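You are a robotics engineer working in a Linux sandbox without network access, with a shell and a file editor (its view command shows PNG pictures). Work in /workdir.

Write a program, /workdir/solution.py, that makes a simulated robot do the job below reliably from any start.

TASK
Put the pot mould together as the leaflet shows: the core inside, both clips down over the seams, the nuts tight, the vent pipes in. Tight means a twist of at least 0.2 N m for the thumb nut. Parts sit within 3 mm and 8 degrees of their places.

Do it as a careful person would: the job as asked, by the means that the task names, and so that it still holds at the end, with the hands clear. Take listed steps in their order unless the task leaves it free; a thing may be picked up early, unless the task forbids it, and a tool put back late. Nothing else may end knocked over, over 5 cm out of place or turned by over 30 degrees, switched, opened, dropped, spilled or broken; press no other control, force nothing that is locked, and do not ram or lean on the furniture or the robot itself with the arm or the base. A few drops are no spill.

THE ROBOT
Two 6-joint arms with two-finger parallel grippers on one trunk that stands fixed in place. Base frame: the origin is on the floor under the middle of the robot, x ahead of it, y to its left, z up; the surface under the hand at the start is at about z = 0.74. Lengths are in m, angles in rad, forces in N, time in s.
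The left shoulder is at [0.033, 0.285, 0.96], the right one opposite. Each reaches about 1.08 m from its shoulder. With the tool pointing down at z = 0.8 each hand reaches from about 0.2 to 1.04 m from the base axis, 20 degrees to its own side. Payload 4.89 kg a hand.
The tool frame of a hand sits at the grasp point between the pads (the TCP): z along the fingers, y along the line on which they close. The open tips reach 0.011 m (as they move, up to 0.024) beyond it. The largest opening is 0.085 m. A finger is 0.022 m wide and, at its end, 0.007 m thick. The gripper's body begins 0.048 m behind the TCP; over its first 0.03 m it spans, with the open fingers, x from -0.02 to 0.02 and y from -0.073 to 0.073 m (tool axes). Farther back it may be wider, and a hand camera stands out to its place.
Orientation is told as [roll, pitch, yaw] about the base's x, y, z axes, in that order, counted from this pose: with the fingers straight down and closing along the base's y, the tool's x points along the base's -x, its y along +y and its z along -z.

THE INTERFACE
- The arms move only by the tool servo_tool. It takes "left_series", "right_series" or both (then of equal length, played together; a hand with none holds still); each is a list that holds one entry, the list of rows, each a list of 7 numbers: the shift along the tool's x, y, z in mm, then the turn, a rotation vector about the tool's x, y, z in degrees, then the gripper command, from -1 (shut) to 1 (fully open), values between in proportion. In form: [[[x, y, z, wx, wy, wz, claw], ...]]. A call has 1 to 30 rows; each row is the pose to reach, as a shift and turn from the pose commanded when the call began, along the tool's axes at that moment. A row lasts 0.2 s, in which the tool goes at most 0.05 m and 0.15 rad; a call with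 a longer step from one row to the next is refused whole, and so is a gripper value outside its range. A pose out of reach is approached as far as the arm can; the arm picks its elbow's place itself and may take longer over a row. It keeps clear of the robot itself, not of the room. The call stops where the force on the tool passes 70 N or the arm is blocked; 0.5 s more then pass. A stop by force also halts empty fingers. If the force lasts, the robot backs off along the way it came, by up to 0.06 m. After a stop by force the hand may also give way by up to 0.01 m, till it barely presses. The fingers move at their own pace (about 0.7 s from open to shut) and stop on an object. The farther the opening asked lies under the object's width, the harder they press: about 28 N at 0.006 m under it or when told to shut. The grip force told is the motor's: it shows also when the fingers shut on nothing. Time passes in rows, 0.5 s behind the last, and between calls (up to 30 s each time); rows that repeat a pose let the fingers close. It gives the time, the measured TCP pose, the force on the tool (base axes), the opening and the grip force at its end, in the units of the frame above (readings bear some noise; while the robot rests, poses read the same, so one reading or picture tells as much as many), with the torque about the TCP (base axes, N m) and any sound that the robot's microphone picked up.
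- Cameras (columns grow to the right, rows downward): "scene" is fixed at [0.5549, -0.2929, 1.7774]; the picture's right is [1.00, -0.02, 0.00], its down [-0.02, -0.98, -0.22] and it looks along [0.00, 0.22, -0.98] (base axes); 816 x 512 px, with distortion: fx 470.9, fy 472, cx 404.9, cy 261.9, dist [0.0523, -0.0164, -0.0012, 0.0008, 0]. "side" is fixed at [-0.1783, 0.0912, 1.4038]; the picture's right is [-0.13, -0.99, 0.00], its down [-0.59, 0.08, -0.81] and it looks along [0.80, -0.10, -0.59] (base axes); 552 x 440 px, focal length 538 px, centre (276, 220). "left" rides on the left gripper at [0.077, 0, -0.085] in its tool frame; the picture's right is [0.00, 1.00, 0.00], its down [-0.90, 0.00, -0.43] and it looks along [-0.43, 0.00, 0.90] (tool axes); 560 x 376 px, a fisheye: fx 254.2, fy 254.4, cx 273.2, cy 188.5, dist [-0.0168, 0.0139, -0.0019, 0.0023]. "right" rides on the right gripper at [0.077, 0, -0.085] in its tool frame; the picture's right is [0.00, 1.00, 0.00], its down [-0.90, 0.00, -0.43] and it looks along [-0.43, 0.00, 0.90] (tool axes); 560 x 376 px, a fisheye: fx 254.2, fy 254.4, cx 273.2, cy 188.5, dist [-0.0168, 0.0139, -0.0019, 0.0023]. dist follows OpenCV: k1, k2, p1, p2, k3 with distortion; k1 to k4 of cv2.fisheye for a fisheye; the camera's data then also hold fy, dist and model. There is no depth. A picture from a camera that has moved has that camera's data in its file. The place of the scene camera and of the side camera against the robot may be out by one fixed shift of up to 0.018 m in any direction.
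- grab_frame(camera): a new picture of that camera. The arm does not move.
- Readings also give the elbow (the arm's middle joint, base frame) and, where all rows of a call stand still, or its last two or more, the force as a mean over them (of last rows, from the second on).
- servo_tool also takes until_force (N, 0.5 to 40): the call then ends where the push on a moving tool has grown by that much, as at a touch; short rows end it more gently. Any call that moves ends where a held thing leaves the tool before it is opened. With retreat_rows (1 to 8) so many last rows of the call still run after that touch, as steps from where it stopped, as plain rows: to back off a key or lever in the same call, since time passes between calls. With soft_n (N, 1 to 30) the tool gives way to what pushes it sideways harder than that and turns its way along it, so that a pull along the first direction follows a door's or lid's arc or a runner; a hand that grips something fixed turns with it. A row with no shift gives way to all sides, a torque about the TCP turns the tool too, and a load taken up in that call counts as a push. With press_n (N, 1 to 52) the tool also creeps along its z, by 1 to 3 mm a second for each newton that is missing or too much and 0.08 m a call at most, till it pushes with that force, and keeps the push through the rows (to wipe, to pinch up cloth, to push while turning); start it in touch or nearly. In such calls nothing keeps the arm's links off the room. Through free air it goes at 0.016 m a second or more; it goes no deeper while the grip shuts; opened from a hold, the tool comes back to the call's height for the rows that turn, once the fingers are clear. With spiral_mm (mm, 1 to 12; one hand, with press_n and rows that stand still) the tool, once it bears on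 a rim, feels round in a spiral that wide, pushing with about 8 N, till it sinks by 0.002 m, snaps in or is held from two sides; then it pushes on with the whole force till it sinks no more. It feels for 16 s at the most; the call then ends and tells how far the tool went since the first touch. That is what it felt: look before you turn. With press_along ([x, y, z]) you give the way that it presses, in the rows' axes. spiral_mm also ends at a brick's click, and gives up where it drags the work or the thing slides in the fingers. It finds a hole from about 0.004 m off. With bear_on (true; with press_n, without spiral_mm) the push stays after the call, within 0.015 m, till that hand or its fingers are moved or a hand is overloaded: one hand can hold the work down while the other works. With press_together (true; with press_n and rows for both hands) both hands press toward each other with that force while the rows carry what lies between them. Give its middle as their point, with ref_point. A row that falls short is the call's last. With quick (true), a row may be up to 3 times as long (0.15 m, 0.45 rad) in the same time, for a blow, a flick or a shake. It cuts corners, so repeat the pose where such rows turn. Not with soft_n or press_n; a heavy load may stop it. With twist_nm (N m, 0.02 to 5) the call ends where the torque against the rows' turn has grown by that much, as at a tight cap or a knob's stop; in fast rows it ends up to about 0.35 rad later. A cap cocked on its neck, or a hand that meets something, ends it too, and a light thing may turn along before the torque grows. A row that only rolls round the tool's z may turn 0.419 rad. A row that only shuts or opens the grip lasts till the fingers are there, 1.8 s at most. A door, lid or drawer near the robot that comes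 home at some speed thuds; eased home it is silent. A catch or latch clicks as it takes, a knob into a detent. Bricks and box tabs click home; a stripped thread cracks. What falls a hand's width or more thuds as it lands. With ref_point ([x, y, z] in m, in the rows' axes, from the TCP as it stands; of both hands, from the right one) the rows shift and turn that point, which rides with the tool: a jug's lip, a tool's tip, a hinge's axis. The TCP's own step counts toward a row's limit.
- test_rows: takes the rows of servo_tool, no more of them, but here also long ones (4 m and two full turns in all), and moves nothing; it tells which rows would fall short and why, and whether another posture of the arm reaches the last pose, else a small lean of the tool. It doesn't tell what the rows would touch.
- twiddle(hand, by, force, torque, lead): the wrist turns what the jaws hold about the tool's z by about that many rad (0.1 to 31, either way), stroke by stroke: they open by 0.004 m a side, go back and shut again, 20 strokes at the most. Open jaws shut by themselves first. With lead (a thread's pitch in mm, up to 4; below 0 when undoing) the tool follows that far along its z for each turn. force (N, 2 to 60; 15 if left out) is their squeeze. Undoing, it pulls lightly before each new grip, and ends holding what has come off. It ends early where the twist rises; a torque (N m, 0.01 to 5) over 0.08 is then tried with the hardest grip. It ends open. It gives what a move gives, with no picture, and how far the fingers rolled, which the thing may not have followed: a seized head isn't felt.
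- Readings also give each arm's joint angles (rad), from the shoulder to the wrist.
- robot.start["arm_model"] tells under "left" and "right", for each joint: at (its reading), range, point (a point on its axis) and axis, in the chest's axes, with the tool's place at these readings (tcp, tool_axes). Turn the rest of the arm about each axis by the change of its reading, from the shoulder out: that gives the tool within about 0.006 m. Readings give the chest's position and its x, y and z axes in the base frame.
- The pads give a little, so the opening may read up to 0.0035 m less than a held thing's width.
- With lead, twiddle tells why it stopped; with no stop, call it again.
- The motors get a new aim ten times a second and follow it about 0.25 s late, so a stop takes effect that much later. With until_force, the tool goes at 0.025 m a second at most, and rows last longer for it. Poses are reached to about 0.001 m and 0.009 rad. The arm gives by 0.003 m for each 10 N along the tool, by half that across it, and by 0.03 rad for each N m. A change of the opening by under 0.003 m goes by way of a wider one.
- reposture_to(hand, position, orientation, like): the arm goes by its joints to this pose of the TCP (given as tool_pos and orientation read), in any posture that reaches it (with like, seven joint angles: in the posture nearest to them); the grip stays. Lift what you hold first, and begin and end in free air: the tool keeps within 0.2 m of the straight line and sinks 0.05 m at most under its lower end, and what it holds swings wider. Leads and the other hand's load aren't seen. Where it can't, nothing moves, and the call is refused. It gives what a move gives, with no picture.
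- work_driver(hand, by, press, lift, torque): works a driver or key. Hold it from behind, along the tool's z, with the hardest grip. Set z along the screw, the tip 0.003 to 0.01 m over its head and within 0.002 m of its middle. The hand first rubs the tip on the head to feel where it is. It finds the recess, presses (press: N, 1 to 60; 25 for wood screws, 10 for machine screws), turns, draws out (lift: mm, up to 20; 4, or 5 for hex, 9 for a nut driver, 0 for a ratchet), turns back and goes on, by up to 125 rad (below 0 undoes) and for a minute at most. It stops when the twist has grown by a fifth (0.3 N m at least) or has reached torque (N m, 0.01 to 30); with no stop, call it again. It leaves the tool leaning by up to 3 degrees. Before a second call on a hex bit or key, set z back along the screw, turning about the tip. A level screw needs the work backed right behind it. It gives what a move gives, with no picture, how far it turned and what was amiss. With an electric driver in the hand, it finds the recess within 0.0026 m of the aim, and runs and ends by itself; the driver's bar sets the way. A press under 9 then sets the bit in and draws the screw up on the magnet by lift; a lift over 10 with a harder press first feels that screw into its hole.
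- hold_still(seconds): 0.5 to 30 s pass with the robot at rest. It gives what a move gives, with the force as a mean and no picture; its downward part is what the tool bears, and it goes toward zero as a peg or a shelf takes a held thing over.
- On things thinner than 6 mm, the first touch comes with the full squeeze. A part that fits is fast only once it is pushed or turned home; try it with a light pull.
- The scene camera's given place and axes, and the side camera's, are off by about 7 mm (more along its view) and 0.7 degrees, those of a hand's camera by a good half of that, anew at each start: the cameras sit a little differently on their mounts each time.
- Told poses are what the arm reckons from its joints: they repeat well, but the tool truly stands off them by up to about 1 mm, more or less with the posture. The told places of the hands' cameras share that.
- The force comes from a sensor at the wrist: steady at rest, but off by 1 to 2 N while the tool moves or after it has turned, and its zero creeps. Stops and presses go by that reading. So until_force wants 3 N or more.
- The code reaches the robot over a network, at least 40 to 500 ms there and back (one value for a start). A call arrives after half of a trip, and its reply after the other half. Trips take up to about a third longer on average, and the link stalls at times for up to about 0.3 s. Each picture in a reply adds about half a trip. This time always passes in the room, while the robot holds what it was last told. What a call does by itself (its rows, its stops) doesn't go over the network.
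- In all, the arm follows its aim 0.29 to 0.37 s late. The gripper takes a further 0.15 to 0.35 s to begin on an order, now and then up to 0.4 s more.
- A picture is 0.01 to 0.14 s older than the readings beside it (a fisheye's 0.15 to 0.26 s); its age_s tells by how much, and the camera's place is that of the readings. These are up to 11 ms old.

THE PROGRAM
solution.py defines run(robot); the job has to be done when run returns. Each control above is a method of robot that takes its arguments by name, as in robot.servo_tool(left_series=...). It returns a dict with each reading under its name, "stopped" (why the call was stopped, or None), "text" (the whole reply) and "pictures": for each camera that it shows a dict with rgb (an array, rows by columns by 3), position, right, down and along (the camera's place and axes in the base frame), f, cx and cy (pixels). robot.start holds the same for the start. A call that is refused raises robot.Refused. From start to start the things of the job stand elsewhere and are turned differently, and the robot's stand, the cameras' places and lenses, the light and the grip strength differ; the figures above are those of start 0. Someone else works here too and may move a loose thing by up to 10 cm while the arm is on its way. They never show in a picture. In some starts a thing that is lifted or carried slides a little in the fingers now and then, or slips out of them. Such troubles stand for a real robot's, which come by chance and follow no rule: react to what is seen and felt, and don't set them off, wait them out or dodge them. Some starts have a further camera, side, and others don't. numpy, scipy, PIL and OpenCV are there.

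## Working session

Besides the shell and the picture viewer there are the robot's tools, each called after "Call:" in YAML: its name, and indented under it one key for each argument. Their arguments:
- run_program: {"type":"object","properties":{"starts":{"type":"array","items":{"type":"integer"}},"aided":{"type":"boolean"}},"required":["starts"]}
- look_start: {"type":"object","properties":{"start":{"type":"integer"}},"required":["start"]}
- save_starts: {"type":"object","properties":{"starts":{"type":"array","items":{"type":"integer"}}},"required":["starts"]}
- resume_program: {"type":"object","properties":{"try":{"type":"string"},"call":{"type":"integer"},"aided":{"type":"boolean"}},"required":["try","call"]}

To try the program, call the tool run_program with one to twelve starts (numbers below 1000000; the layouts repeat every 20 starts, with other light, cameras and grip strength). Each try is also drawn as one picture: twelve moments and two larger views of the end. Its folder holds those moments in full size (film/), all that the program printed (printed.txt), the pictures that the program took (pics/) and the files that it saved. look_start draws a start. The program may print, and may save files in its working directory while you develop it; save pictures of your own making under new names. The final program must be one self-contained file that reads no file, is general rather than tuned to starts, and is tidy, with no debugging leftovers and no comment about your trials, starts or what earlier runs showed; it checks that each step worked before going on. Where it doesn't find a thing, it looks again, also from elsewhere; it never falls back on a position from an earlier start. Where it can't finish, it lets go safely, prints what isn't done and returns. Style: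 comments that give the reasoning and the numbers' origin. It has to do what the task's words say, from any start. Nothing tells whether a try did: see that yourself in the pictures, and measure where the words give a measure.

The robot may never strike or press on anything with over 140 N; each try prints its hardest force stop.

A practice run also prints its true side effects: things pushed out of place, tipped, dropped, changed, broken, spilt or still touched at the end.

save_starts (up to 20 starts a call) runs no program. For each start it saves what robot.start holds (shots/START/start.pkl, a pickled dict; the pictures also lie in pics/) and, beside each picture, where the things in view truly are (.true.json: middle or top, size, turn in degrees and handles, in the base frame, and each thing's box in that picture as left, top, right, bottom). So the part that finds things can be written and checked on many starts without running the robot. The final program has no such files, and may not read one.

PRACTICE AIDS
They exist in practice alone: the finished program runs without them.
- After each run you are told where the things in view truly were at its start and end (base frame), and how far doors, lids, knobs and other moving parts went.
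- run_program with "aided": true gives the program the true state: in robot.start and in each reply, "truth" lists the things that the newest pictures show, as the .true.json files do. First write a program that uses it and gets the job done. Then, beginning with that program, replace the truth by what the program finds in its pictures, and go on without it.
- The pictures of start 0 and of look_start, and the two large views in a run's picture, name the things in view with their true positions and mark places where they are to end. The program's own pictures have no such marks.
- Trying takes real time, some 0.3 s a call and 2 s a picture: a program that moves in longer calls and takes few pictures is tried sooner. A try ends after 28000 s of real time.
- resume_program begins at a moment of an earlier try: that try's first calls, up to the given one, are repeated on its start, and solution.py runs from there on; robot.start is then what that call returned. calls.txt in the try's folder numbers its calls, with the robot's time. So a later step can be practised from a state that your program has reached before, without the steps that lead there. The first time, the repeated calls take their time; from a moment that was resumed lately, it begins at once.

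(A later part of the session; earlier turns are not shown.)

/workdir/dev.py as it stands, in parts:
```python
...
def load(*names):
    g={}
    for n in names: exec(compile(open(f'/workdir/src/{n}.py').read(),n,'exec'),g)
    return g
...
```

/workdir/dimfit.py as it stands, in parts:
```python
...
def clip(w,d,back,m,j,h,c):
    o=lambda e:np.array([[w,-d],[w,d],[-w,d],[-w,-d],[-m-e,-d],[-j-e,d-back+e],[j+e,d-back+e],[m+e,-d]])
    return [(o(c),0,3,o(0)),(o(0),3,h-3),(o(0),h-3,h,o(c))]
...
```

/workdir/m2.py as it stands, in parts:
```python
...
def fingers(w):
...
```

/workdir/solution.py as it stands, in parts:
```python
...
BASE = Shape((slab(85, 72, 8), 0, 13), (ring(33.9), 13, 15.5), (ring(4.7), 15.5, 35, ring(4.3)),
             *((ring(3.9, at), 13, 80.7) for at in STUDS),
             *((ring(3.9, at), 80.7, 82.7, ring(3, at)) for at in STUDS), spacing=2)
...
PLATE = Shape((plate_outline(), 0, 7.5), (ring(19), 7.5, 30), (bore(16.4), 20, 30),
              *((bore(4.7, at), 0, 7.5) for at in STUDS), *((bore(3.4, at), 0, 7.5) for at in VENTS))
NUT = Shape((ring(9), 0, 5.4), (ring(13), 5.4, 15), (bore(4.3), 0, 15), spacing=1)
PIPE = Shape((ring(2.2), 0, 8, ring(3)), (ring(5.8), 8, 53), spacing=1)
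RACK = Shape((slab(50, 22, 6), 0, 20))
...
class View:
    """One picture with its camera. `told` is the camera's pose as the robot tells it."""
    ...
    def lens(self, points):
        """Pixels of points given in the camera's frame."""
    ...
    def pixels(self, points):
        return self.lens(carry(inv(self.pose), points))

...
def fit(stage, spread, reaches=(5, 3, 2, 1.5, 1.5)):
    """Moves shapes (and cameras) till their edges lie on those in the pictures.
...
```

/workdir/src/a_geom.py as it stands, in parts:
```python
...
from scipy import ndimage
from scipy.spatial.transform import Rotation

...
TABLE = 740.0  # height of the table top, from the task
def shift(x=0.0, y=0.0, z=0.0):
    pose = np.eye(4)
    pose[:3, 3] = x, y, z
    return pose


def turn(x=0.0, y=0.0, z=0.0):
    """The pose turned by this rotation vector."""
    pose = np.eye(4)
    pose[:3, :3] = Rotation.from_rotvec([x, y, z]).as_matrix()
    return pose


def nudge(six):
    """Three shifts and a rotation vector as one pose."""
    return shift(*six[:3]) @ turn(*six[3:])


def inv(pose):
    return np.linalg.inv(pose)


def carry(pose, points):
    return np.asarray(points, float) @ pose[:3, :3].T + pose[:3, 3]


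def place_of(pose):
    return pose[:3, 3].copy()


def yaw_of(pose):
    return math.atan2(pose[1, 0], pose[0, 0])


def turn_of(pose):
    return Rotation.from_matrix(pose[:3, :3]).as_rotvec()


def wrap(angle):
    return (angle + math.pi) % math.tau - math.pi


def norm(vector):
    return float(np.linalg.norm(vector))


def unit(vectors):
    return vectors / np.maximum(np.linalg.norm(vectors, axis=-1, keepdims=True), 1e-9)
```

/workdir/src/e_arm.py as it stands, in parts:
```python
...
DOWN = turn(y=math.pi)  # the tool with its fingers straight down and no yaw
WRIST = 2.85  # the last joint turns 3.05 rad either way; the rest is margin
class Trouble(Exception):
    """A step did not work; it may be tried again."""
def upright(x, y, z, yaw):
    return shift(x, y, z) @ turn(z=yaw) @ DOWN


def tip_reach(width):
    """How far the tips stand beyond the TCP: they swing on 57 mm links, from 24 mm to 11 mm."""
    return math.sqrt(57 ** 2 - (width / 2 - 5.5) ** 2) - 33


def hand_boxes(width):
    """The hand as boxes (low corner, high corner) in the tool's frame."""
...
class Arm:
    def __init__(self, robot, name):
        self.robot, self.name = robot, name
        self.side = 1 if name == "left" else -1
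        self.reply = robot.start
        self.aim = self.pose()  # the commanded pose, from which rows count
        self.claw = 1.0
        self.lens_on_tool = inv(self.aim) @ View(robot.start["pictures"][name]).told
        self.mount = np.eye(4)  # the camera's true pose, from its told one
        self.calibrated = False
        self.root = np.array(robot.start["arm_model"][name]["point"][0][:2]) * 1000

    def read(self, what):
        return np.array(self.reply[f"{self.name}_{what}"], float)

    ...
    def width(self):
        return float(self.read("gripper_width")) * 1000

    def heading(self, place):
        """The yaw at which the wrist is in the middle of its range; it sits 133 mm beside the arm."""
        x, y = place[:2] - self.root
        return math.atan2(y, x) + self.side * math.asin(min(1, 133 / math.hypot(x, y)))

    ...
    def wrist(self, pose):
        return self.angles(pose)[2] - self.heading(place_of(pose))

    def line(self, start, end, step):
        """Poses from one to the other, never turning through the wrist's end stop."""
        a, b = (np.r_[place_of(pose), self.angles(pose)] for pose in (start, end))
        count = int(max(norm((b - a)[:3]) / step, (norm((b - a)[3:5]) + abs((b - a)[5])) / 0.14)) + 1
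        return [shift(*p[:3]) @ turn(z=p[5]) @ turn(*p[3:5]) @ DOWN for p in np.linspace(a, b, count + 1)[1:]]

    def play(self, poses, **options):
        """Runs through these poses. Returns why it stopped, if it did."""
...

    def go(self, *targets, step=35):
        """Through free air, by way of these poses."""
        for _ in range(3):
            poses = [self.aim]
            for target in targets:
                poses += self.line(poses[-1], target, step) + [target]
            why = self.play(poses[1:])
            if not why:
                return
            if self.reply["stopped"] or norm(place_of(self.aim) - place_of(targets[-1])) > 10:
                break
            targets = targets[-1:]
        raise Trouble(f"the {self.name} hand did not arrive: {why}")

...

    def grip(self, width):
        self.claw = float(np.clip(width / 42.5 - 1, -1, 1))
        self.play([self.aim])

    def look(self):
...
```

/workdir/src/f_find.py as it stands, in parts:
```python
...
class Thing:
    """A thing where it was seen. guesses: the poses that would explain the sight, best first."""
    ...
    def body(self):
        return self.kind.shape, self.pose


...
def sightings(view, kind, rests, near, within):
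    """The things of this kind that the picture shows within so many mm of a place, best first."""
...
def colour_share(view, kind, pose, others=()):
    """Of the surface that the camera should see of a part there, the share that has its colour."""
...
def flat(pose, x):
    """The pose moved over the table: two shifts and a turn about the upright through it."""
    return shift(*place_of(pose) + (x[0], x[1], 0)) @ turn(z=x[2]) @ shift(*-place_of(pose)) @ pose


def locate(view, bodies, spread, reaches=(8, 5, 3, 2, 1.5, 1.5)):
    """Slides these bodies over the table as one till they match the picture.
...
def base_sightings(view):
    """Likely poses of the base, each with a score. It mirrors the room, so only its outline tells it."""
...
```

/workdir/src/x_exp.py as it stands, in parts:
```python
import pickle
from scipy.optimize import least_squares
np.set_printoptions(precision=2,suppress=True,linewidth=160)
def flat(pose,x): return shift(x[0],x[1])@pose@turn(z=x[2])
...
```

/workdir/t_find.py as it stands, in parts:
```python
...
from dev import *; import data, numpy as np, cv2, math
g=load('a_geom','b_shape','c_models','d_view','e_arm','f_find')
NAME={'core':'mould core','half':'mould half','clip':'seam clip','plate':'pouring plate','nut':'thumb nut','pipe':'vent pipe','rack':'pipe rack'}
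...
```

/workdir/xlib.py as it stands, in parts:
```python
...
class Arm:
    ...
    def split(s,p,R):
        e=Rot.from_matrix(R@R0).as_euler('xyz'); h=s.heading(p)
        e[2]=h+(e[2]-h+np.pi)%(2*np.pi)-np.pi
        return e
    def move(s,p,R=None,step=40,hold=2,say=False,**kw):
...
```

```bash
cd /workdir; cat > src/g_job.py <<'E'

# ---------------------------------------------------------------- the job

HIGH = TABLE + 300  # TCP height at which the hand passes over the leaflet, which is 265 mm tall
TIGHT = 0.35  # N m; the task asks for 0.2, and the wrist's reading is off by up to 0.1
PITCH = 1.25  # mm, of an M8 thread: the studs are 8 mm thick
THREAD = 6.7  # mm that a nut stands over its seat when it rests on the start of the thread


def at_height(pose, z):
    return shift(z=z - pose[2, 3]) @ pose


def meet(views, things):
    """Where the rays to one thing in two pictures cross, and by how much they miss each other."""
    eyes = [place_of(view.pose) for view in views]
    rays = [unit(thing.middle() - eye) for thing, eye in zip(things, eyes)]
    lengths = np.linalg.lstsq(np.c_[rays[0], -rays[1]], eyes[1] - eyes[0], rcond=None)[0]
    first, second = (eye + ray * length for eye, ray, length in zip(eyes, rays, lengths))
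    return (first + second) / 2, norm(first - second)


class Job:
    def __init__(self, robot):
        self.robot = robot
        self.arms = [Arm(robot, "left"), Arm(robot, "right")]
        self.arm = None  # the one at work; the other is parked
        self.base = None
        self.fitted = []  # (kind, pose in the base's frame)
        self.loose = []  # things seen on the table: leads for the search, and obstacles
        self.part = None  # the thing in the fingers, with the pose that it was taken from
        self.held = None  # its pose in the tool's frame
        self.bias = None  # what the edge fit reads for that pose when nothing has slid

    # ------------------------------------------------------------ what stands where

    def mould(self):
        return [(BASE, self.base)] + [(kind.shape, self.base @ pose) for kind, pose in self.fitted]

    def obstacles(self, but=None):
        bodies = self.mould() + [thing.body() for thing in self.loose if thing is not but]
        return np.vstack([carry(pose, np.vstack([shape.skin, shape.edges[::4, :3]])) for shape, pose in bodies])

    def free_seats(self, kind):
        seats = [kind.seat, turn(z=math.pi) @ kind.seat]
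        taken = [pose for other, pose in self.fitted if other is kind]
        return [seat for seat in seats if all(
            norm(carry(seat, kind.shape.middle) - carry(pose, kind.shape.middle)) > 10 for pose in taken)]

    def spot(self, view, kind, near, within, fallen=False):
        """Things of one kind in a picture. Standing pipes are found by way of their rack."""
        if kind.shape is not PIPE:
            return sightings(view, kind, kind.rests if fallen else kind.rests[:1], near, within)
        pipes = sightings(view, kind, kind.rests[1:], near, within) if fallen else []
        for rack in sightings(view, PIPE_RACK, PIPE_RACK.rests, near, within)[:2]:
            pose = locate(view, [rack.body()], (3, 3, 0.1), (5, 3, 2, 1.5))[0]
            shares = [(colour_share(view, kind, pose @ hole, [(RACK, pose)]), pose @ hole) for hole in RACK_HOLES]
            pipes += [Thing(kind, [at], rack.score) for share, at in shares if share > 0.4 or not view.fisheye]
        return pipes

    def note(self, view, fallen=None):
        """Brings the list of loose things up to date. The work area reaches 520 mm from the base."""
        for kind in (*STEPS, PIPE_RACK):
            if sum(other is kind for other, _ in self.fitted) == kind.count:
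                continue
            things = self.spot(view, kind, place_of(self.base), 520, kind is fallen)
            things = [thing for thing in things if not self.over_base(thing.middle(), 0)]
            self.loose = things + [old for old in self.loose if old.kind is not kind or all(
                norm(old.middle() - thing.middle()) > 40 for thing in things)]

    def over_base(self, point, margin):
        return bool((np.abs(carry(inv(self.base), point)[:2]) < BASE.high[:2] + margin).all())

    # ------------------------------------------------------------ getting about

    def rise_and_go(self, target):
        arm = self.arm
        arm.go(at_height(arm.aim, max(arm.aim[2, 3], HIGH - 60)), target)

    def use(self, arm):
        """Parks the arm at work beside the table, and goes on with this one."""
        if self.arm not in (None, arm):
            self.arm.go(at_height(self.arm.aim, max(self.arm.aim[2, 3], HIGH)),
                        upright(280, self.arm.side * 600, HIGH, 0))
        self.arm = arm

    def look_down(self, place, aside=0):
        """A picture from over the leaflet's height, keeping off the wall behind the table."""
        spot = place[:2] - (50, 0)
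        for angle in (-0.8, 0, 0.8):
            way = np.array([math.cos(angle), math.sin(angle)])
            spot = spot - way * max(0, (spot - self.base[:2, 3]) @ way - 200)
        if self.arm is None or norm(spot - self.arm.root) > 720:
            self.use(min(self.arms, key=lambda arm: norm(spot - arm.root)))
        self.arm.claw = 1.0
        self.rise_and_go(upright(max(spot[0], 260), spot[1] + aside, HIGH, 0))
        return self.arm.look()

    def travel(self, target):
        """Carries the part to this pose, no higher than is needed, so that a slip is a short fall."""
        arm, points = self.arm, self.obstacles()
        path = [arm.aim] + arm.line(arm.aim, target, 20)
        load = carry(self.held, self.part.kind.shape.corners)
        heights = []
        for pose in path:
            corners = carry(pose, load) - place_of(pose)
            apart = np.linalg.norm(points[:, :2] - pose[:2, 3], axis=1)
            under_load = points[apart < np.linalg.norm(corners[:, :2], axis=1).max() + 35, 2]
            under_hand = points[apart < 110, 2]
            # 15 mm leave room for a part that has slid down in the fingers.
            heights.append(max(under_load.max(initial=TABLE) + 15 - corners[:, 2].min(),
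                               under_hand.max(initial=TABLE)))
        heights = ndimage.maximum_filter1d(heights, 3)
        heights = np.minimum(np.maximum.accumulate(heights), np.maximum.accumulate(heights[::-1])[::-1])
        arm.go(*(at_height(pose, z) for pose, z in zip(path, heights)), step=20, halts=False)

    # ------------------------------------------------------------ the base and the cameras

    def overview(self, fallen=None):
        """Looks through the fixed camera with both arms out of its way."""
        self.use(None)
        view = View(self.robot.grab_frame(camera="scene")["pictures"]["scene"])
        if self.base is None:
            self.base = self.base_in(view)
        if self.base is not None:
            self.note(view, fallen)

    def base_in(self, view):
        """The base's pose if this picture shows it. Other things' outlines score up to 0.9."""
        found = []
        for score, guess in base_sightings(view):
            # What is on the base may differ between its two ends.
            for pose in (guess, guess @ turn(z=math.pi))[:2 if self.fitted else 1]:
                bodies = [(BASE, pose)] + [(kind.shape, pose @ seat) for kind, seat in self.fitted]
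                pose, match, count = locate(view, bodies, (4, 4, 0.04), (4, 3, 2, 1.5, 1.5))
                found.append(((score + match) * (count > 300), pose))
        score, pose = max(found, key=lambda f: f[0])
        return pose if score > 0.92 else None

    def find_base(self):
        """Looks for the base from on high: first where it was, then all over the work area."""
        spots = [(x, y) for x in (560, 380) for y in (0, 170, -170)]
        for x, y in spots if self.base is None else [self.base[:2, 3]] + spots:
            self.rise_and_go(upright(x - 30, y, HIGH, 0))
            pose = self.base_in(self.arm.look())
            if pose is not None:
                self.base = pose
                return
        raise Trouble("the mould's base is not to be seen")

    def follow_base(self, view):
        """Measures the base anew in a close picture; it shifts a little as parts go on."""
        pose, match, count = locate(view, self.mould(), (2, 2, 0.02), (6, 4, 3, 2, 1.5, 1.5))
        print("   base", (place_of(pose) - place_of(self.base))[:2], round(match, 2), count)  #dev
        if match < 0.4:
            return False
        self.base = pose
        return True

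    def calibrate(self):
        """Finds how the hand's camera sits on its mount, from four views round the base."""
        arm = self.arm
        for _ in range(3):
            self.find_base()
            base, middle, views, poses = self.base, place_of(self.base), [], []
            for yaw, height, back in ((0.6, 220, -20), (1.9, 130, 10), (-0.6, 120, 0), (-1.9, 160, 10)):
                arm.go(upright(*middle[:2], TABLE + height, arm.heading(middle) + yaw) @ shift(-back))
                views.append(arm.look())
                poses.append(locate(views[-1], [(BASE, base)], (8, 8, 0.05), (14, 12, 10, 7, 5, 3, 2))[0])
            points = BASE.corners[::7]

            def misses(x):
                return np.concatenate([x[:6] / (0.8, 0.8, 0.8, 0.0012, 0.0012, 0.0012)] + [
                    (view.lens(carry(inv(view.told @ nudge(x[:6])) @ flat(base, x[6:]), points))
                     - view.pixels(carry(pose, points))).ravel() for view, pose in zip(views, poses)])

            # The four separate fits give a first guess; then all edges are fitted at once.
            x = least_squares(misses, np.zeros(9), x_scale=(1, 1, 1, 0.01, 0.01, 0.01, 1, 1, 0.01)).x
            mount, base = nudge(x[:6]), flat(base, x[6:])
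            x, match, _ = fit(
                lambda x: [(view, view.told @ mount @ nudge(x[:6]), [(BASE, flat(base, x[6:]))]) for view in views],
                (3, 3, 4, 0.006, 0.006, 0.006, 2, 2, 0.02), (6, 5, 4, 3, 2, 2, 1.5, 1.5))
            print("cal", arm.name, place_of(mount @ nudge(x[:6])), turn_of(mount @ nudge(x[:6])) * 1000, round(match, 2))  #dev
            if match > 0.55:
                arm.mount, self.base = mount @ nudge(x[:6]), flat(base, x[6:])
                return
        raise Trouble(f"the {arm.name} camera's pictures of the base do not agree")

    # ------------------------------------------------------------ finding a part

    def leads(self, kind):
        """Places worth a look: where such parts were seen, then what new pictures turn up."""
        def known():
            while True:
                things = [thing for thing in self.loose if thing.kind is kind and thing not in tried]
                if not things:
                    return
                tried.append(max(things, key=lambda thing: thing.score))
                yield tried[-1].middle()

        tried = []
        yield from itertools.islice(known(), 2)
        self.overview(kind)
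        yield from itertools.islice(known(), 3)
        for x, y in ((0, 0), (-200, 0), (-150, 280), (100, 280), (100, -280), (-150, -280)):
            yield place_of(self.base) + (x, y, 0)

    def find(self, kind):
        """A loose part. Two pictures must agree on it, which a drawing on the leaflet fails."""
        for lead in self.leads(kind):
            self.loose = [thing for thing in self.loose
                          if thing.kind is not kind or norm(thing.middle() - lead) > 1]
            aside = math.copysign(40, self.arm.aim[1, 3] - lead[1]) if self.arm else 40
            views = [self.look_down(lead, aside), self.look_down(lead, -aside)]
            self.note(views[1])
            parts = []
            for pair in itertools.product(*(self.spot(view, kind, lead, 280, True) for view in views)):
                point, miss = meet(views, pair)
                if miss < 8 and abs(point[2] - pair[1].middle()[2]) < 22 and pair[0].score + pair[1].score > 1.2:
                    parts.append(pair[1])
                if miss < 8: print("   pair", point, round(miss, 1), round(pair[0].score, 2), round(pair[1].score, 2))  #dev
            if parts:
                part = min(parts, key=lambda thing: norm(thing.middle() - lead))
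                self.loose = [part] + [thing for thing in self.loose if norm(thing.middle() - part.middle()) > 15]
                self.examine(part, views[1], (5, 3, 2, 1.5))
                return part
        raise Trouble(f"no loose {kind.name} is to be seen")

    def examine(self, part, view, reaches):
        """Fits each guess of how the part lies to the picture and ranks them. True if one fits."""
        shape, ranked, screens = part.kind.shape, [], view.screens
        view.screens = screens + [thing.body() for thing in self.loose if thing is not part]
        for guess in part.guesses[:8]:
            spins = part.kind.is_round and abs(guess[2, 2]) > 0.99
            pose, match, count = locate(view, [(shape, guess)], (3, 3, 1e-4 if spins else 0.1), reaches)
            ranked.append((match * math.sqrt(count), match, pose))
        ranked.sort(key=lambda entry: -entry[0])
        part.guesses = [pose for _, _, pose in ranked]
        part.pose = part.guesses[0]
        share = colour_share(view, part.kind, part.pose)
        view.screens = screens
        print("   examine", part.middle(), [(round(a, 1), round(b, 2), round(p[2, 2], 1), round(yaw_of(p), 1)) for a, b, p in ranked[:4]], round(share, 2))  #dev
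        return ranked[0][1] > 0.4 and share > 0.5

    # ------------------------------------------------------------ picking up

    def strain(self, arm, tool, width, points):
        """How bad a pose is: too near other things, past the wrist's range, camera toward the leaflet."""
        near = carry(inv(tool), points[np.linalg.norm(points - place_of(tool), axis=1) < 170])
        boxes = hand_boxes(width)
        gaps = np.maximum(np.maximum(boxes[:, 0, None] - near, near - boxes[:, 1, None]), 0)
        room = np.linalg.norm(gaps, axis=2).min(initial=99)
        return 2 * max(0, 5 - room) + 30 * (abs(arm.wrist(tool)) > WRIST) + 0.6 * abs(wrap(yaw_of(tool @ DOWN)))

    def plan(self, part):
        """The arm, the tool's pose on the part and the seat that suit both ends of the move."""
        kind, points, plans = part.kind, self.obstacles(part), []
        spins = [turn(z=a) for a in np.arange(0, math.tau, math.pi / 12 if kind.is_round else math.tau)]
        for arm, grip in itertools.product(self.arms, (kind.grip, kind.grip @ turn(z=math.pi))):
            picks = [(self.strain(arm, part.pose @ spin @ grip, kind.width + 20, points), part.pose @ spin @ grip)
                     for spin in spins]
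            places = [(self.strain(arm, self.base @ seat @ spin @ grip, kind.width + 12, points), seat @ spin)
                      for seat in self.free_seats(kind) for spin in spins]
            (first, tool), (second, seat) = (min(options, key=lambda o: o[0]) for options in (picks, places))
            stretch = max(0, norm(part.pose[:2, 3] - arm.root) - 650) / 40
            plans.append((first + second + stretch + 3 * (arm is not self.arm), arm, tool, seat, grip))
        print("   plan", sorted(round(p[0], 1) for p in plans))  #dev
        return min(plans, key=lambda plan: plan[0])[1:]

    def pick(self, part):
        """Takes the part up and measures how it sits in the fingers. Returns its seat."""
        kind = part.kind
        for _ in range(3):
            arm, tool, seat, grip = self.plan(part)
            points = self.obstacles()
            top = points[np.linalg.norm(points[:, :2] - tool[:2, 3], axis=1) < 85, 2].max()
            hover = at_height(tool, top + 40)
            if arm is self.arm and norm(place_of(inv(hover) @ arm.aim)) < 15 and norm(turn_of(inv(hover) @ arm.aim)) < 0.4:
                break
            self.use(arm)
            arm.claw = claw_for(kind.width + 20)
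            if norm((hover - arm.aim)[:2, 3]) > 15:
                arm.go(at_height(arm.aim, max(arm.aim[2, 3], HIGH - 60)), at_height(hover, HIGH - 40), hover)
            else:
                arm.go(hover)
            if not self.examine(part, arm.look(), (8, 5, 3, 2, 1.5, 1.5)):
                raise Trouble(f"the {kind.name} is no longer where it was seen")
            if part.pose[2, 2] < 0.9:
                raise Trouble(f"the {kind.name} has fallen over")
        part.pose = tool @ inv(grip)
        tool = tool @ shift(y=-arm.off_centre)
        arm.go(at_height(tool, hover[2, 3]))
        if arm.touch(tool, 6):
            raise Trouble(f"the fingers met something on their way down to the {kind.name}")
        arm.grip(0)
        if abs(arm.width() - kind.width) > 3.5:
            raise Trouble(f"the fingers did not close on the {kind.name}")
        view = arm.look()
        part.pose, match, _ = locate(view, [part.body()], (1, 1, 1e-4 if kind.is_round else 0.02), (4, 3, 2, 1.5))
        self.loose.remove(part)
        self.part, self.held = part, inv(view.tool) @ part.pose
        arm.off_centre = carry(self.held, place_of(grip))[1]
        self.bias = np.zeros(3)
        self.bias = self.slide(view)[0]
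        print("   held", place_of(self.held), round(match, 2), "w", round(arm.width(), 1), "bias", self.bias)  #dev
        LOG("shut", kind.name, view, self.held)  #dev
        return seat

    def slide(self, view):
        """How far the part has slid along the pads (x, z) and turned between them, and the edge match."""
        camera, shape = view.pose, self.part.kind.shape

        def stage(x):
            return [(view, camera, [(shape, view.tool @ nudge((x[0], 0, x[1], 0, x[2], 0)) @ self.held)])]

        x, match, _ = fit(stage, (3, 4, 0.03), (8, 6, 4, 3, 2, 1.5, 1.5))
        return x - self.bias, match

    def check_hold(self, view):
        """Follows a slide of the part in the fingers. Less than 1.5 mm is the fit's own scatter."""
        kind = self.part.kind
        if abs(self.arm.width() - kind.width) > 4:
            raise Trouble(f"the {kind.name} slipped out of the fingers")
        x, match = self.slide(view)
        held = nudge((x[0], 0, x[1], 0, x[2], 0)) @ self.held
        moved = norm(place_of(held) - place_of(self.held))
        print("   in hand", x[:2], round(math.degrees(x[2]), 1), "foot", place_of(held) - place_of(self.held), round(match, 2), round(colour_share(view, kind, view.tool @ held), 2))  #dev
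        LOG("hover", kind.name, view, self.held)  #dev
        if moved > 1.5 and match > 0.45 and kind.shape is not PIPE:
            self.held = held
        view.screens.append((kind.shape, view.tool @ self.held))

    # ------------------------------------------------------------ fitting

    def goal(self, seat):
        """The tool's pose with the part in its seat. Pipes go by the plate, which has play on the studs."""
        if self.part.kind.shape is PIPE:
            plate = next(pose for kind, pose in self.fitted if kind.shape is PLATE)
            seat = shift(*plate[:2, 3]) @ turn(z=wrap(2 * yaw_of(plate)) / 2) @ seat
        return self.base @ seat @ inv(self.held)

    def insert(self, seat):
        """Brings the part over its seat and lowers it till it stands there."""
        arm, kind = self.arm, self.part.kind
        depth = kind.entry - seat[2, 3]
        rest = THREAD if kind.shape is NUT else 0
        self.travel(self.goal(seat))
        for _ in range(4):
            view = arm.look()
            self.check_hold(view)
            if not self.follow_base(view):
                self.find_base()
                arm.go(at_height(self.goal(seat), HIGH - 60))
                self.travel(self.goal(seat))
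                continue
            above = max(arm.aim[2, 3], self.goal(seat)[2, 3] + depth + 12)
            if arm.aim[2, 3] > self.goal(seat)[2, 3] + depth + 30:
                # A second look from nearer halves the error.
                arm.go(at_height(self.goal(seat), arm.aim[2, 3]))
                if arm.touch(shift(z=depth + 10) @ self.goal(seat), 6):
                    arm.go(at_height(arm.aim, above))
                    continue
                view = arm.look()
                self.check_hold(view)
                self.follow_base(view)
            goal = shift(z=rest) @ self.goal(seat)
            arm.go(at_height(goal, max(arm.aim[2, 3], goal[2, 3] + depth - rest + 5)))
            arm.touch(shift(z=-3) @ goal, 6)
            print("   down", place_of(arm.pose()) - place_of(goal))  #dev
            for _ in range(2):
                if arm.pose()[2, 3] - goal[2, 3] > 2.5:
                    arm.press(10, spiral_mm=3.5)
                    print("   spiral", place_of(arm.pose()) - place_of(goal), arm.reply["stopped"])  #dev
            if arm.pose()[2, 3] - goal[2, 3] < 2.5:
                if not rest:
                    arm.press(10)
                    print("   press", place_of(arm.pose()) - place_of(goal))  #dev
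                if abs(arm.pose()[2, 3] - goal[2, 3]) < 2.5:
                    return
            arm.go(at_height(arm.aim, above), step=10)
        raise Trouble(f"the {kind.name} does not go into its place")

    def tighten(self):
        """Runs the nut down its stud till the twist at the wrist has risen to TIGHT."""
        arm = self.arm
        if SKIP_NUTS: return  #dev
        for _ in range(6):
            arm.reply = self.robot.twiddle(hand=arm.name, by=31, force=15, torque=TIGHT, lead=PITCH)
            arm.aim = arm.pose()
            print("   twiddle", place_of(arm.aim), arm.reply["stopped"], [l for l in arm.reply["text"].split("\n") if "roll" in l or "strokes" in l])  #dev
            if "rose to the torque" in arm.reply["text"]:
                return
        raise Trouble("the nut does not get tight")

    def release(self, seat):
        """Lets go, and checks in a picture that the part has stayed in its seat."""
        arm, kind = self.arm, self.part.kind
        arm.grip(kind.width + 12)
        self.part = None
        arm.go(shift(z=60) @ arm.aim, step=20)
        view = arm.look()
        view.screens.append((kind.shape, self.base @ seat))
        self.follow_base(view)
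        view.screens[-1:] = self.mould()
        camera = view.pose
        if SKIP_NUTS and kind.shape is NUT: seat = shift(z=THREAD) @ seat  #dev
        x, match, _ = fit(lambda x: [(view, camera, [(kind.shape, self.base @ seat @ nudge((*x[:3], 0, 0, x[3])))])],
                          (1, 1, 0.5, 1e-4 if kind.is_round else 0.03), (5, 3, 2, 1.5, 1.5))
        pose = seat @ nudge((*x[:2], 0, 0, 0, x[3]))
        share = colour_share(view, kind, self.base @ pose)
        print("   after", x, round(match, 2), round(share, 2))  #dev
        LOG("after", kind.name, view, self.base @ pose)  #dev
        if share < 0.4 or norm(x[:3]) > 4:
            raise Trouble(f"the {kind.name} is not in its place")
        self.fitted.append((kind, pose))

    def free_hand(self):
        """Sets a part that is still held down where it came from, opens and backs off."""
        arm, part = self.arm, self.part
        if arm is None:
            return
        try:
            if part and abs(arm.width() - part.kind.width) < 4:
                tool = part.pose @ inv(self.held)
                self.travel(tool)
                if arm.touch(shift(z=-6) @ tool, 5) and part.kind.shape is PIPE and arm.aim[2, 3] > tool[2, 3] + 3:
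                    arm.press(8, spiral_mm=4)
            elif part:
                part.pose = at_height(arm.aim @ self.held, TABLE)
                print("   LOST at", place_of(arm.aim))  #dev
        finally:
            if part:
                part.score = 2  # it is the first to be looked for
                self.loose.append(part)
            self.part = None
            arm.grip(max(arm.width() + 14, 30))
            arm.go(shift(z=60) @ arm.aim, step=20)

    def fit_part(self, kind):
        for _ in range(6):
            print("==", kind.name, "t", round(max(a.reply["time"] for a in self.arms)))  #dev
            try:
                seat = self.pick(self.find(kind))
                self.insert(seat)
                if kind.shape is NUT:
                    self.tighten()
                self.release(seat)
                return
            except Trouble as trouble:
                print(f"Trying again: {trouble}.")
                self.free_hand()
        raise Trouble(f"a {kind.name} could not be fitted")

    def do(self):
        for arm in self.arms:
            self.use(arm)
        self.overview()
        unseen = self.base is None
        for arm in self.arms[::-1]:
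            self.use(arm)
            self.calibrate()
        if unseen:
            self.overview()
        for kind in STEPS:
            for _ in range(kind.count):
                self.fit_part(kind)


def run(robot):
    job = Job(robot)
    try:
        job.do()
    except (Trouble, robot.Refused) as trouble:
        missing = [kind.name for kind in STEPS if sum(other is kind for other, _ in job.fitted) < kind.count]
        print(f"Stopped: {trouble}. Not done: {', '.join(missing)}.")
    try:
        job.use(None)
    except (Trouble, robot.Refused) as trouble:
        print(f"The arm could not be parked: {trouble}.")
E
cat > src/z_dev.py <<'E'


import pickle
np.set_printoptions(precision=1, suppress=True, linewidth=200, legacy="1.25")
SKIP_NUTS = __SKIP__
TRUTH = []
def LOG(stage, name, view, pose):
    with open("log.pkl", "ab") as f:
        pickle.dump(dict(stage=stage, name=name, rgb=view.rgb, cam=view.pose, tool=view.tool, pose=pose, lens=(view.focal, view.centre, view.dist), truth=TRUTH[-1] if TRUTH else None, n=len(TRUTH)), f)
_run = run
def run(robot):
    class Spy:
        start, Refused = robot.start, robot.Refused
        def __getattr__(self, name):
            def call(**k):
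                d = getattr(robot, name)(**k)
                if name == "grab_frame": TRUTH.append(d.get("truth"))
                return d
            return call
    import sys, traceback
    out = sys.stdout; sys.stdout = open("dev.txt", "w", buffering=1)
    try: _run(Spy())
    except Exception: traceback.print_exc(file=sys.stdout)
    sys.stdout = out
    print("".join(l for l in open("dev.txt") if not l.startswith(("  ", "==", "cal")))[-500:])
E
cat > build.py <<'E'
import sys,re
mode=sys.argv[1] if len(sys.argv)>1 else 'final'
s=''.join(open(f'/workdir/src/{n}.py').read() for n in ('a_geom','b_shape','c_models','d_view','e_arm','f_find','g_job'))
if mode=='final': s=''.join(l for l in s.splitlines(True) if not l.rstrip().endswith('#dev'))
else: s+=open('/workdir/src/z_dev.py').read().replace('__SKIP__',str(mode=='skip'))
open('/workdir/solution.py','w').write(s); compile(s,'s','exec'); print(mode,len(s.splitlines()),'lines')
E
python3 - <<'E'
p='/workdir/src/a_geom.py'; s=open(p).read()
s=s.replace("from scipy.spatial","from scipy.optimize import least_squares\nfrom scipy.spatial")
open(p,'w').write(s)
p='/workdir/src/e_arm.py'; s=open(p).read()
s=s.replace("        self.calibrated = False\n","        self.off_centre = 0.0  # where along the tool's y the fingers were last seen to meet\n")
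s=s.replace('''def tip_reach(width)''','''def claw_for(width):
    return float(np.clip(width / 42.5 - 1, -1, 1))


def tip_reach(width)''')
s=s.replace("self.claw = float(np.clip(width / 42.5 - 1, -1, 1))","self.claw = claw_for(width)")
a=s.index("    def go(self"); b=s.index("    def grip(self")
s=s[:a]+'''    def go(self, *targets, step=35, halts=True):
        """Through free air, by way of these poses. Halting at each keeps it from cutting corners."""
        for _ in range(3):
            poses = [self.aim]
            for target in targets:
                if norm(place_of(inv(poses[-1]) @ target)) > 0.05 or norm(turn_of(inv(poses[-1]) @ target)) > 1e-3:
                    upward = target[2, 3] > poses[-1][2, 3] + 5
                    poses += self.line(poses[-1], target, step) + [target] * (halts or upward)
            why = self.play(poses[1:] + [targets[-1]] * (not halts or len(poses) == 1))
            if not why:
                return
            if self.reply["stopped"] or norm(place_of(self.aim) - place_of(targets[-1])) > 10:
                break
            targets = targets[-1:]
        raise Trouble(f"the {self.name} hand did not arrive: {why}")

    def touch(self, target, force):
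        """Goes gently toward a pose; True if it met something on the way."""
        return bool(self.play(self.line(self.aim, target, 5) + [target], until_force=force))

    def press(self, force, **options):
        """Pushes straight down."""
        down = [float(v) for v in -self.aim[2, :3]]
        self.play([self.aim] * 3, press_n=force, press_along=down, **options)
        self.aim = self.pose()

'''+s[b:]
s=s.replace('''                self.aim = self.pose()
                return self.reply["stopped"] or "it fell short"
''','''                self.aim = self.pose()
                if "left the tool" in (self.reply["stopped"] or ""):
                    raise Trouble("the part slipped out of the fingers")
                return self.reply["stopped"] or "it fell short"
''')
open(p,'w').write(s)
E
python3 build.py skip; python3 -c "
import time;t=time.time();import solution;print(time.time()-t, [len(k.shape.skin) for k in solution.STEPS], len(solution.BASE.edges))"; python3 -m pyflakes solution.py 2>&1 | head
```

```text
skip 1224 lines
1.7702851295471191 [2058, 681, 1662, 656, 799, 460] 4518
python3.13: No module named pyflakes
```

Call:
run_program:
  starts: [40,42,45,48]
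  aided: true

```text
start 40: the program ran to its end; ended at 92 s after 34 calls; force stops 0; side effects: mould core is still touched; picture: runs/007_start40/film.png
truly, at the start (base frame, m): mould base middle [0.601, -0.022, 0.781], turned -58.0 degrees; mould core middle [0.432, -0.073, 0.759], turned -157.0 degrees; mould half middle [0.402, 0.219, 0.765], turned 150.0 degrees; seam clip middle [0.63, 0.152, 0.76], turned -52.0 degrees; mould half middle [0.344, 0.05, 0.765], turned -101.0 degrees; seam clip middle [0.531, 0.269, 0.76], turned 72.0 degrees; pouring plate middle [0.86, -0.136, 0.755], turned 127.0 degrees; vent pipe middle [0.625, -0.249, 0.778], turned 129.0 degrees; vent pipe middle [0.66, -0.293, 0.778], turned 129.0 degrees; thumb nut middle [0.705, -0.124, 0.747], turned -74.0 degrees; thumb nut middle [0.744, 0.037, 0.747], turned -14.0 degrees; pipe rack middle [0.642, -0.271, 0.75], turned -51.0 degrees; teal mailer left inner wall middle [0.889, -0.385, 0.741], turned to 0.0 degrees (shut 90.0, open 0.0); leaflet middle [0.851, 0.184, 0.873], turned -54.0 degrees; teal mailer left wall top middle [0.914, -0.409, 0.741], turned to 0.0 degrees (shut 90.0, open 0.0); teal mailer left front ear middle [0.884, -0.502, 0.741], turned to -0.0 degrees (shut 90.0, open 0.0)
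truly, at the end (base frame, m): mould base middle [0.601, -0.022, 0.781], turned -58.0 degrees; mould core middle [0.432, -0.073, 0.759], turned -157.0 degrees; mould half middle [0.402, 0.219, 0.765], turned 150.0 degrees; seam clip middle [0.63, 0.152, 0.76], turned -52.0 degrees; mould half middle [0.344, 0.05, 0.765], turned -101.0 degrees; seam clip middle [0.531, 0.269, 0.76], turned 72.0 degrees; pouring plate middle [0.86, -0.136, 0.755], turned 127.0 degrees; vent pipe middle [0.625, -0.249, 0.778], turned 129.0 degrees; vent pipe middle [0.66, -0.293, 0.778], turned 129.0 degrees; thumb nut middle [0.705, -0.124, 0.747], turned -74.0 degrees; thumb nut middle [0.744, 0.037, 0.747], turned -14.0 degrees; pipe rack middle [0.642, -0.271, 0.75], turned -51.0 degrees
truly, parts that move: teal mailer left inner wall turns from 90 (shut) to 0 (open) degrees: 0 at the start, 0 to 0 on the way, 0 at the end; teal mailer left wall top turns from 90 (shut) to 0 (open) degrees: 0 at the start, 0 to 0 on the way, 0 at the end; teal mailer left front ear turns from 90 (shut) to 0 (open) degrees: -0 at the start, -0 to -0 on the way, -0 at the end; teal mailer left outer wall turns from 90 (shut) to 0 (open) degrees: 0 at the start, 0 to 0 on the way, 0 at the end
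Traceback (most recent call last):
TypeError: can't multiply sequence by non-int of type 'numpy.bool'

start 42: the program ran to its end; ended at 89 s after 34 calls; force stops 0; side effects: mould core is still touched; picture: runs/007_start42/film.png
truly, at the start (base frame, m): mould base middle [0.459, -0.028, 0.781], turned -91.0 degrees; mould core middle [0.528, 0.184, 0.759], turned 0.0 degrees; mould half middle [0.326, 0.279, 0.765], turned 11.0 degrees; seam clip middle [0.605, 0.031, 0.76], turned -168.0 degrees; mould half middle [0.506, 0.279, 0.765], turned -108.0 degrees; seam clip middle [0.325, 0.073, 0.76], turned 9.0 degrees; pouring plate middle [0.59, -0.282, 0.755], turned 76.0 degrees; vent pipe middle [0.472, -0.178, 0.778], turned 86.0 degrees; vent pipe middle [0.469, -0.234, 0.778], turned 86.0 degrees; thumb nut middle [0.372, 0.112, 0.747], turned -48.0 degrees; thumb nut middle [0.29, -0.179, 0.747], turned -114.0 degrees; pipe rack middle [0.471, -0.206, 0.75], turned -94.0 degrees; leaflet middle [0.739, 0.038, 0.873], turned -92.0 degrees; teal mailer left lid wing middle [0.582, -0.54, 0.741], turned to 0.0 degrees (shut 90.0, open 0.0); teal mailer left inner wall middle [0.407, -0.451, 0.741], turned to 0.0 degrees (shut 90.0, open 0.0); teal mailer left back ear middle [0.494, -0.53, 0.741], turned to 0.0 degrees (shut 90.0, open 0.0)
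truly, at the end (base frame, m): mould base middle [0.459, -0.028, 0.781], turned -91.0 degrees; mould core middle [0.528, 0.184, 0.759], turned 0.0 degrees; mould half middle [0.326, 0.279, 0.765], turned 11.0 degrees; seam clip middle [0.605, 0.031, 0.76], turned -168.0 degrees; mould half middle [0.506, 0.279, 0.765], turned -108.0 degrees; seam clip middle [0.325, 0.073, 0.76], turned 9.0 degrees; pouring plate middle [0.59, -0.282, 0.755], turned 76.0 degrees; vent pipe middle [0.472, -0.178, 0.778], turned 86.0 degrees; vent pipe middle [0.469, -0.234, 0.778], turned 86.0 degrees; thumb nut middle [0.372, 0.112, 0.747], turned -48.0 degrees; thumb nut middle [0.29, -0.179, 0.747], turned -114.0 degrees; leaflet middle [0.739, 0.038, 0.873], turned -92.0 degrees; teal mailer front wall middle [0.319, -0.65, 0.741], turned to 0.0 degrees (shut 90.0, open 0.0); teal mailer left front ear middle [0.32, -0.53, 0.741], turned to -0.0 degrees (shut 90.0, open 0.0); teal mailer middle [0.407, -0.65, 0.741], turned -90.0 degrees; teal mailer left outer wall middle [0.407, -0.52, 0.741], turned to 0.0 degrees (shut 90.0, open 0.0)
truly, parts that move: teal mailer left lid wing turns from 90 (shut) to 0 (open) degrees: 0 at the start, 0 to 0 on the way, 0 at the end; teal mailer left inner wall turns from 90 (shut) to 0 (open) degrees: 0 at the start, 0 to 0 on the way, 0 at the end; teal mailer left back ear turns from 90 (shut) to 0 (open) degrees: 0 at the start, 0 to 0 on the way, 0 at the end; teal mailer front wall turns from 90 (shut) to 0 (open) degrees: 0 at the start, 0 to 0 on the way, 0 at the end; teal mailer left front ear turns from 90 (shut) to 0 (open) degrees: -0 at the start, -0 to -0 on the way, -0 at the end; teal mailer left outer wall turns from 90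 (shut) to 0 (open) degrees: 0 at the start, 0 to 0 on the way, 0 at the end; teal mailer left wall top turns from 90 (shut) to 0 (open) degrees: 0 at the start, 0 to 0 on the way, 0 at the end
Traceback (most recent call last):
TypeError: can't multiply sequence by non-int of type 'numpy.bool'

start 45: the program ran to its end; ended at 83 s after 34 calls; force stops 0; side effects: mould core is still touched; picture: runs/007_start45/film.png
truly, at the start (base frame, m): mould base middle [0.66, 0.009, 0.781], turned 89.0 degrees; mould core middle [0.48, 0.038, 0.759], turned -76.0 degrees; mould half middle [0.413, 0.341, 0.765], turned 176.0 degrees; seam clip middle [0.702, 0.161, 0.76], turned 71.0 degrees; mould half middle [0.585, 0.28, 0.765], turned 111.0 degrees; seam clip middle [0.478, 0.212, 0.76], turned 37.0 degrees; pouring plate middle [0.684, -0.239, 0.755], turned 109.0 degrees; vent pipe middle [0.507, -0.063, 0.778], turned 74.0 degrees; vent pipe middle [0.492, -0.117, 0.778], turned 74.0 degrees; thumb nut middle [0.549, 0.167, 0.747], turned -65.0 degrees; thumb nut middle [0.391, 0.046, 0.747], turned 130.0 degrees; leaflet middle [0.866, 0.162, 0.873], turned -95.0 degrees; pipe rack middle [0.499, -0.09, 0.75], turned -106.0 degrees; teal mailer left inner wall middle [0.507, -0.351, 0.741], turned to 0.0 degrees (shut 90.0, open 0.0); teal mailer left wall top middle [0.507, -0.385, 0.741], turned to 0.0 degrees (shut 90.0, open 0.0); teal mailer left back ear middle [0.594, -0.43, 0.741], turned to 0.0 degrees (shut 90.0, open 0.0)
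truly, at the end (base frame, m): mould base middle [0.66, 0.009, 0.781], turned 89.0 degrees; mould core middle [0.479, 0.037, 0.759], turned -76.0 degrees; mould half middle [0.413, 0.341, 0.765], turned 176.0 degrees; seam clip middle [0.702, 0.161, 0.76], turned 71.0 degrees; mould half middle [0.585, 0.28, 0.765], turned 111.0 degrees; seam clip middle [0.478, 0.212, 0.76], turned 37.0 degrees; pouring plate middle [0.684, -0.239, 0.755], turned 109.0 degrees; vent pipe middle [0.507, -0.063, 0.778], turned 74.0 degrees; vent pipe middle [0.492, -0.117, 0.778], turned 74.0 degrees; thumb nut middle [0.549, 0.167, 0.747], turned -65.0 degrees; thumb nut middle [0.391, 0.046, 0.747], turned 130.0 degrees; pipe rack middle [0.499, -0.09, 0.75], turned -106.0 degrees; teal mailer front wall middle [0.419, -0.55, 0.741], turned to 0.0 degrees (shut 90.0, open 0.0); teal mailer right front ear middle [0.42, -0.67, 0.741], turned to -0.0 degrees (shut 90.0, open 0.0); teal mailer left front ear middle [0.42, -0.43, 0.741], turned to -0.0 degrees (shut 90.0, open 0.0); teal mailer middle [0.507, -0.55, 0.741], turned -90.0 degrees
truly, parts that move: teal mailer left inner wall turns from 90 (shut) to 0 (open) degrees: 0 at the start, 0 to 0 on the way, 0 at the end; teal mailer left wall top turns from 90 (shut) to 0 (open) degrees: 0 at the start, 0 to 0 on the way, 0 at the end; teal mailer left back ear turns from 90 (shut) to 0 (open) degrees: 0 at the start, 0 to 0 on the way, 0 at the end; teal mailer left lid wing turns from 90 (shut) to 0 (open) degrees: 0 at the start, 0 to 0 on the way, 0 at the end; teal mailer front wall turns from 90 (shut) to 0 (open) degrees: 0 at the start, 0 to 0 on the way, 0 at the end; teal mailer right front ear turns from 90 (shut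) to 0 (open) degrees: -0 at the start, -0 to -0 on the way, -0 at the end; teal mailer left front ear turns from 90 (shut) to 0 (open) degrees: -0 at the start, -0 to -0 on the way, -0 at the end; teal mailer right outer wall turns from 90 (shut) to 0 (open) degrees: -0 at the start, -0 to -0 on the way, -0 at the end
Traceback (most recent call last):
TypeError: can't multiply sequence by non-int of type 'numpy.bool'

start 48: the program ran to its end; ended at 92 s after 36 calls; force stops 0; side effects: mould core is still touched; picture: runs/007_start48/film.png
truly, at the start (base frame, m): mould base middle [0.434, -0.033, 0.781], turned 5.0 degrees; mould core middle [0.37, 0.154, 0.759], turned 23.0 degrees; mould half middle [0.407, 0.272, 0.765], turned 47.0 degrees; seam clip middle [0.393, 0.091, 0.76], turned -81.0 degrees; mould half middle [0.591, 0.172, 0.765], turned -8.0 degrees; seam clip middle [0.653, -0.131, 0.76], turned -52.0 degrees; pouring plate middle [0.364, -0.201, 0.755], turned -11.0 degrees; vent pipe middle [0.554, -0.159, 0.778], turned 101.0 degrees; vent pipe middle [0.564, -0.214, 0.778], turned 101.0 degrees; thumb nut middle [0.462, -0.363, 0.747], turned 4.0 degrees; thumb nut middle [0.484, -0.249, 0.747], turned 131.0 degrees; teal mailer left inner wall middle [0.457, -0.501, 0.741], turned to 0.0 degrees (shut 90.0, open 0.0); pipe rack middle [0.559, -0.187, 0.75], turned -79.0 degrees; teal mailer left back ear middle [0.544, -0.58, 0.741], turned to 0.0 degrees (shut 90.0, open 0.0); teal mailer left lid wing middle [0.632, -0.59, 0.741], turned to 0.0 degrees (shut 90.0, open 0.0); teal mailer left wall top middle [0.457, -0.535, 0.741], turned to 0.0 degrees (shut 90.0, open 0.0)
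truly, at the end (base frame, m): mould base middle [0.434, -0.033, 0.781], turned 5.0 degrees; mould core middle [0.37, 0.154, 0.759], turned 24.0 degrees; mould half middle [0.407, 0.272, 0.765], turned 47.0 degrees; seam clip middle [0.393, 0.091, 0.76], turned -81.0 degrees; mould half middle [0.591, 0.172, 0.765], turned -8.0 degrees; seam clip middle [0.653, -0.131, 0.76], turned -52.0 degrees; pouring plate middle [0.364, -0.201, 0.755], turned -11.0 degrees; vent pipe middle [0.554, -0.159, 0.778], turned 101.0 degrees; vent pipe middle [0.564, -0.214, 0.778], turned 101.0 degrees; thumb nut middle [0.462, -0.363, 0.747], turned 4.0 degrees; thumb nut middle [0.484, -0.249, 0.747], turned 131.0 degrees; teal mailer left front ear middle [0.37, -0.58, 0.741], turned to -0.0 degrees (shut 90.0, open 0.0); teal mailer front wall middle [0.369, -0.7, 0.741], turned to 0.0 degrees (shut 90.0, open 0.0); teal mailer left outer wall middle [0.457, -0.57, 0.741], turned to 0.0 degrees (shut 90.0, open 0.0); teal mailer left wall top middle [0.457, -0.535, 0.741], turned to 0.0 degrees (shut 90.0, open 0.0); teal mailer left inner wall middle [0.457, -0.501, 0.741], turned to 0.0 degrees (shut 90.0, open 0.0)
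truly, parts that move: teal mailer left inner wall turns from 90 (shut) to 0 (open) degrees: 0 at the start, 0 to 0 on the way, 0 at the end; teal mailer left back ear turns from 90 (shut) to 0 (open) degrees: 0 at the start, 0 to 0 on the way, 0 at the end; teal mailer left lid wing turns from 90 (shut) to 0 (open) degrees: 0 at the start, 0 to 0 on the way, 0 at the end; teal mailer left wall top turns from 90 (shut) to 0 (open) degrees: 0 at the start, 0 to 0 on the way, 0 at the end; teal mailer left front ear turns from 90 (shut) to 0 (open) degrees: -0 at the start, -0 to -0 on the way, -0 at the end; teal mailer front wall turns from 90 (shut) to 0 (open) degrees: 0 at the start, 0 to 0 on the way, 0 at the end; teal mailer left outer wall turns from 90 (shut) to 0 (open) degrees: 0 at the start, 0 to 0 on the way, 0 at the end
Traceback (most recent call last):
TypeError: can't multiply sequence by non-int of type 'numpy.bool'
```

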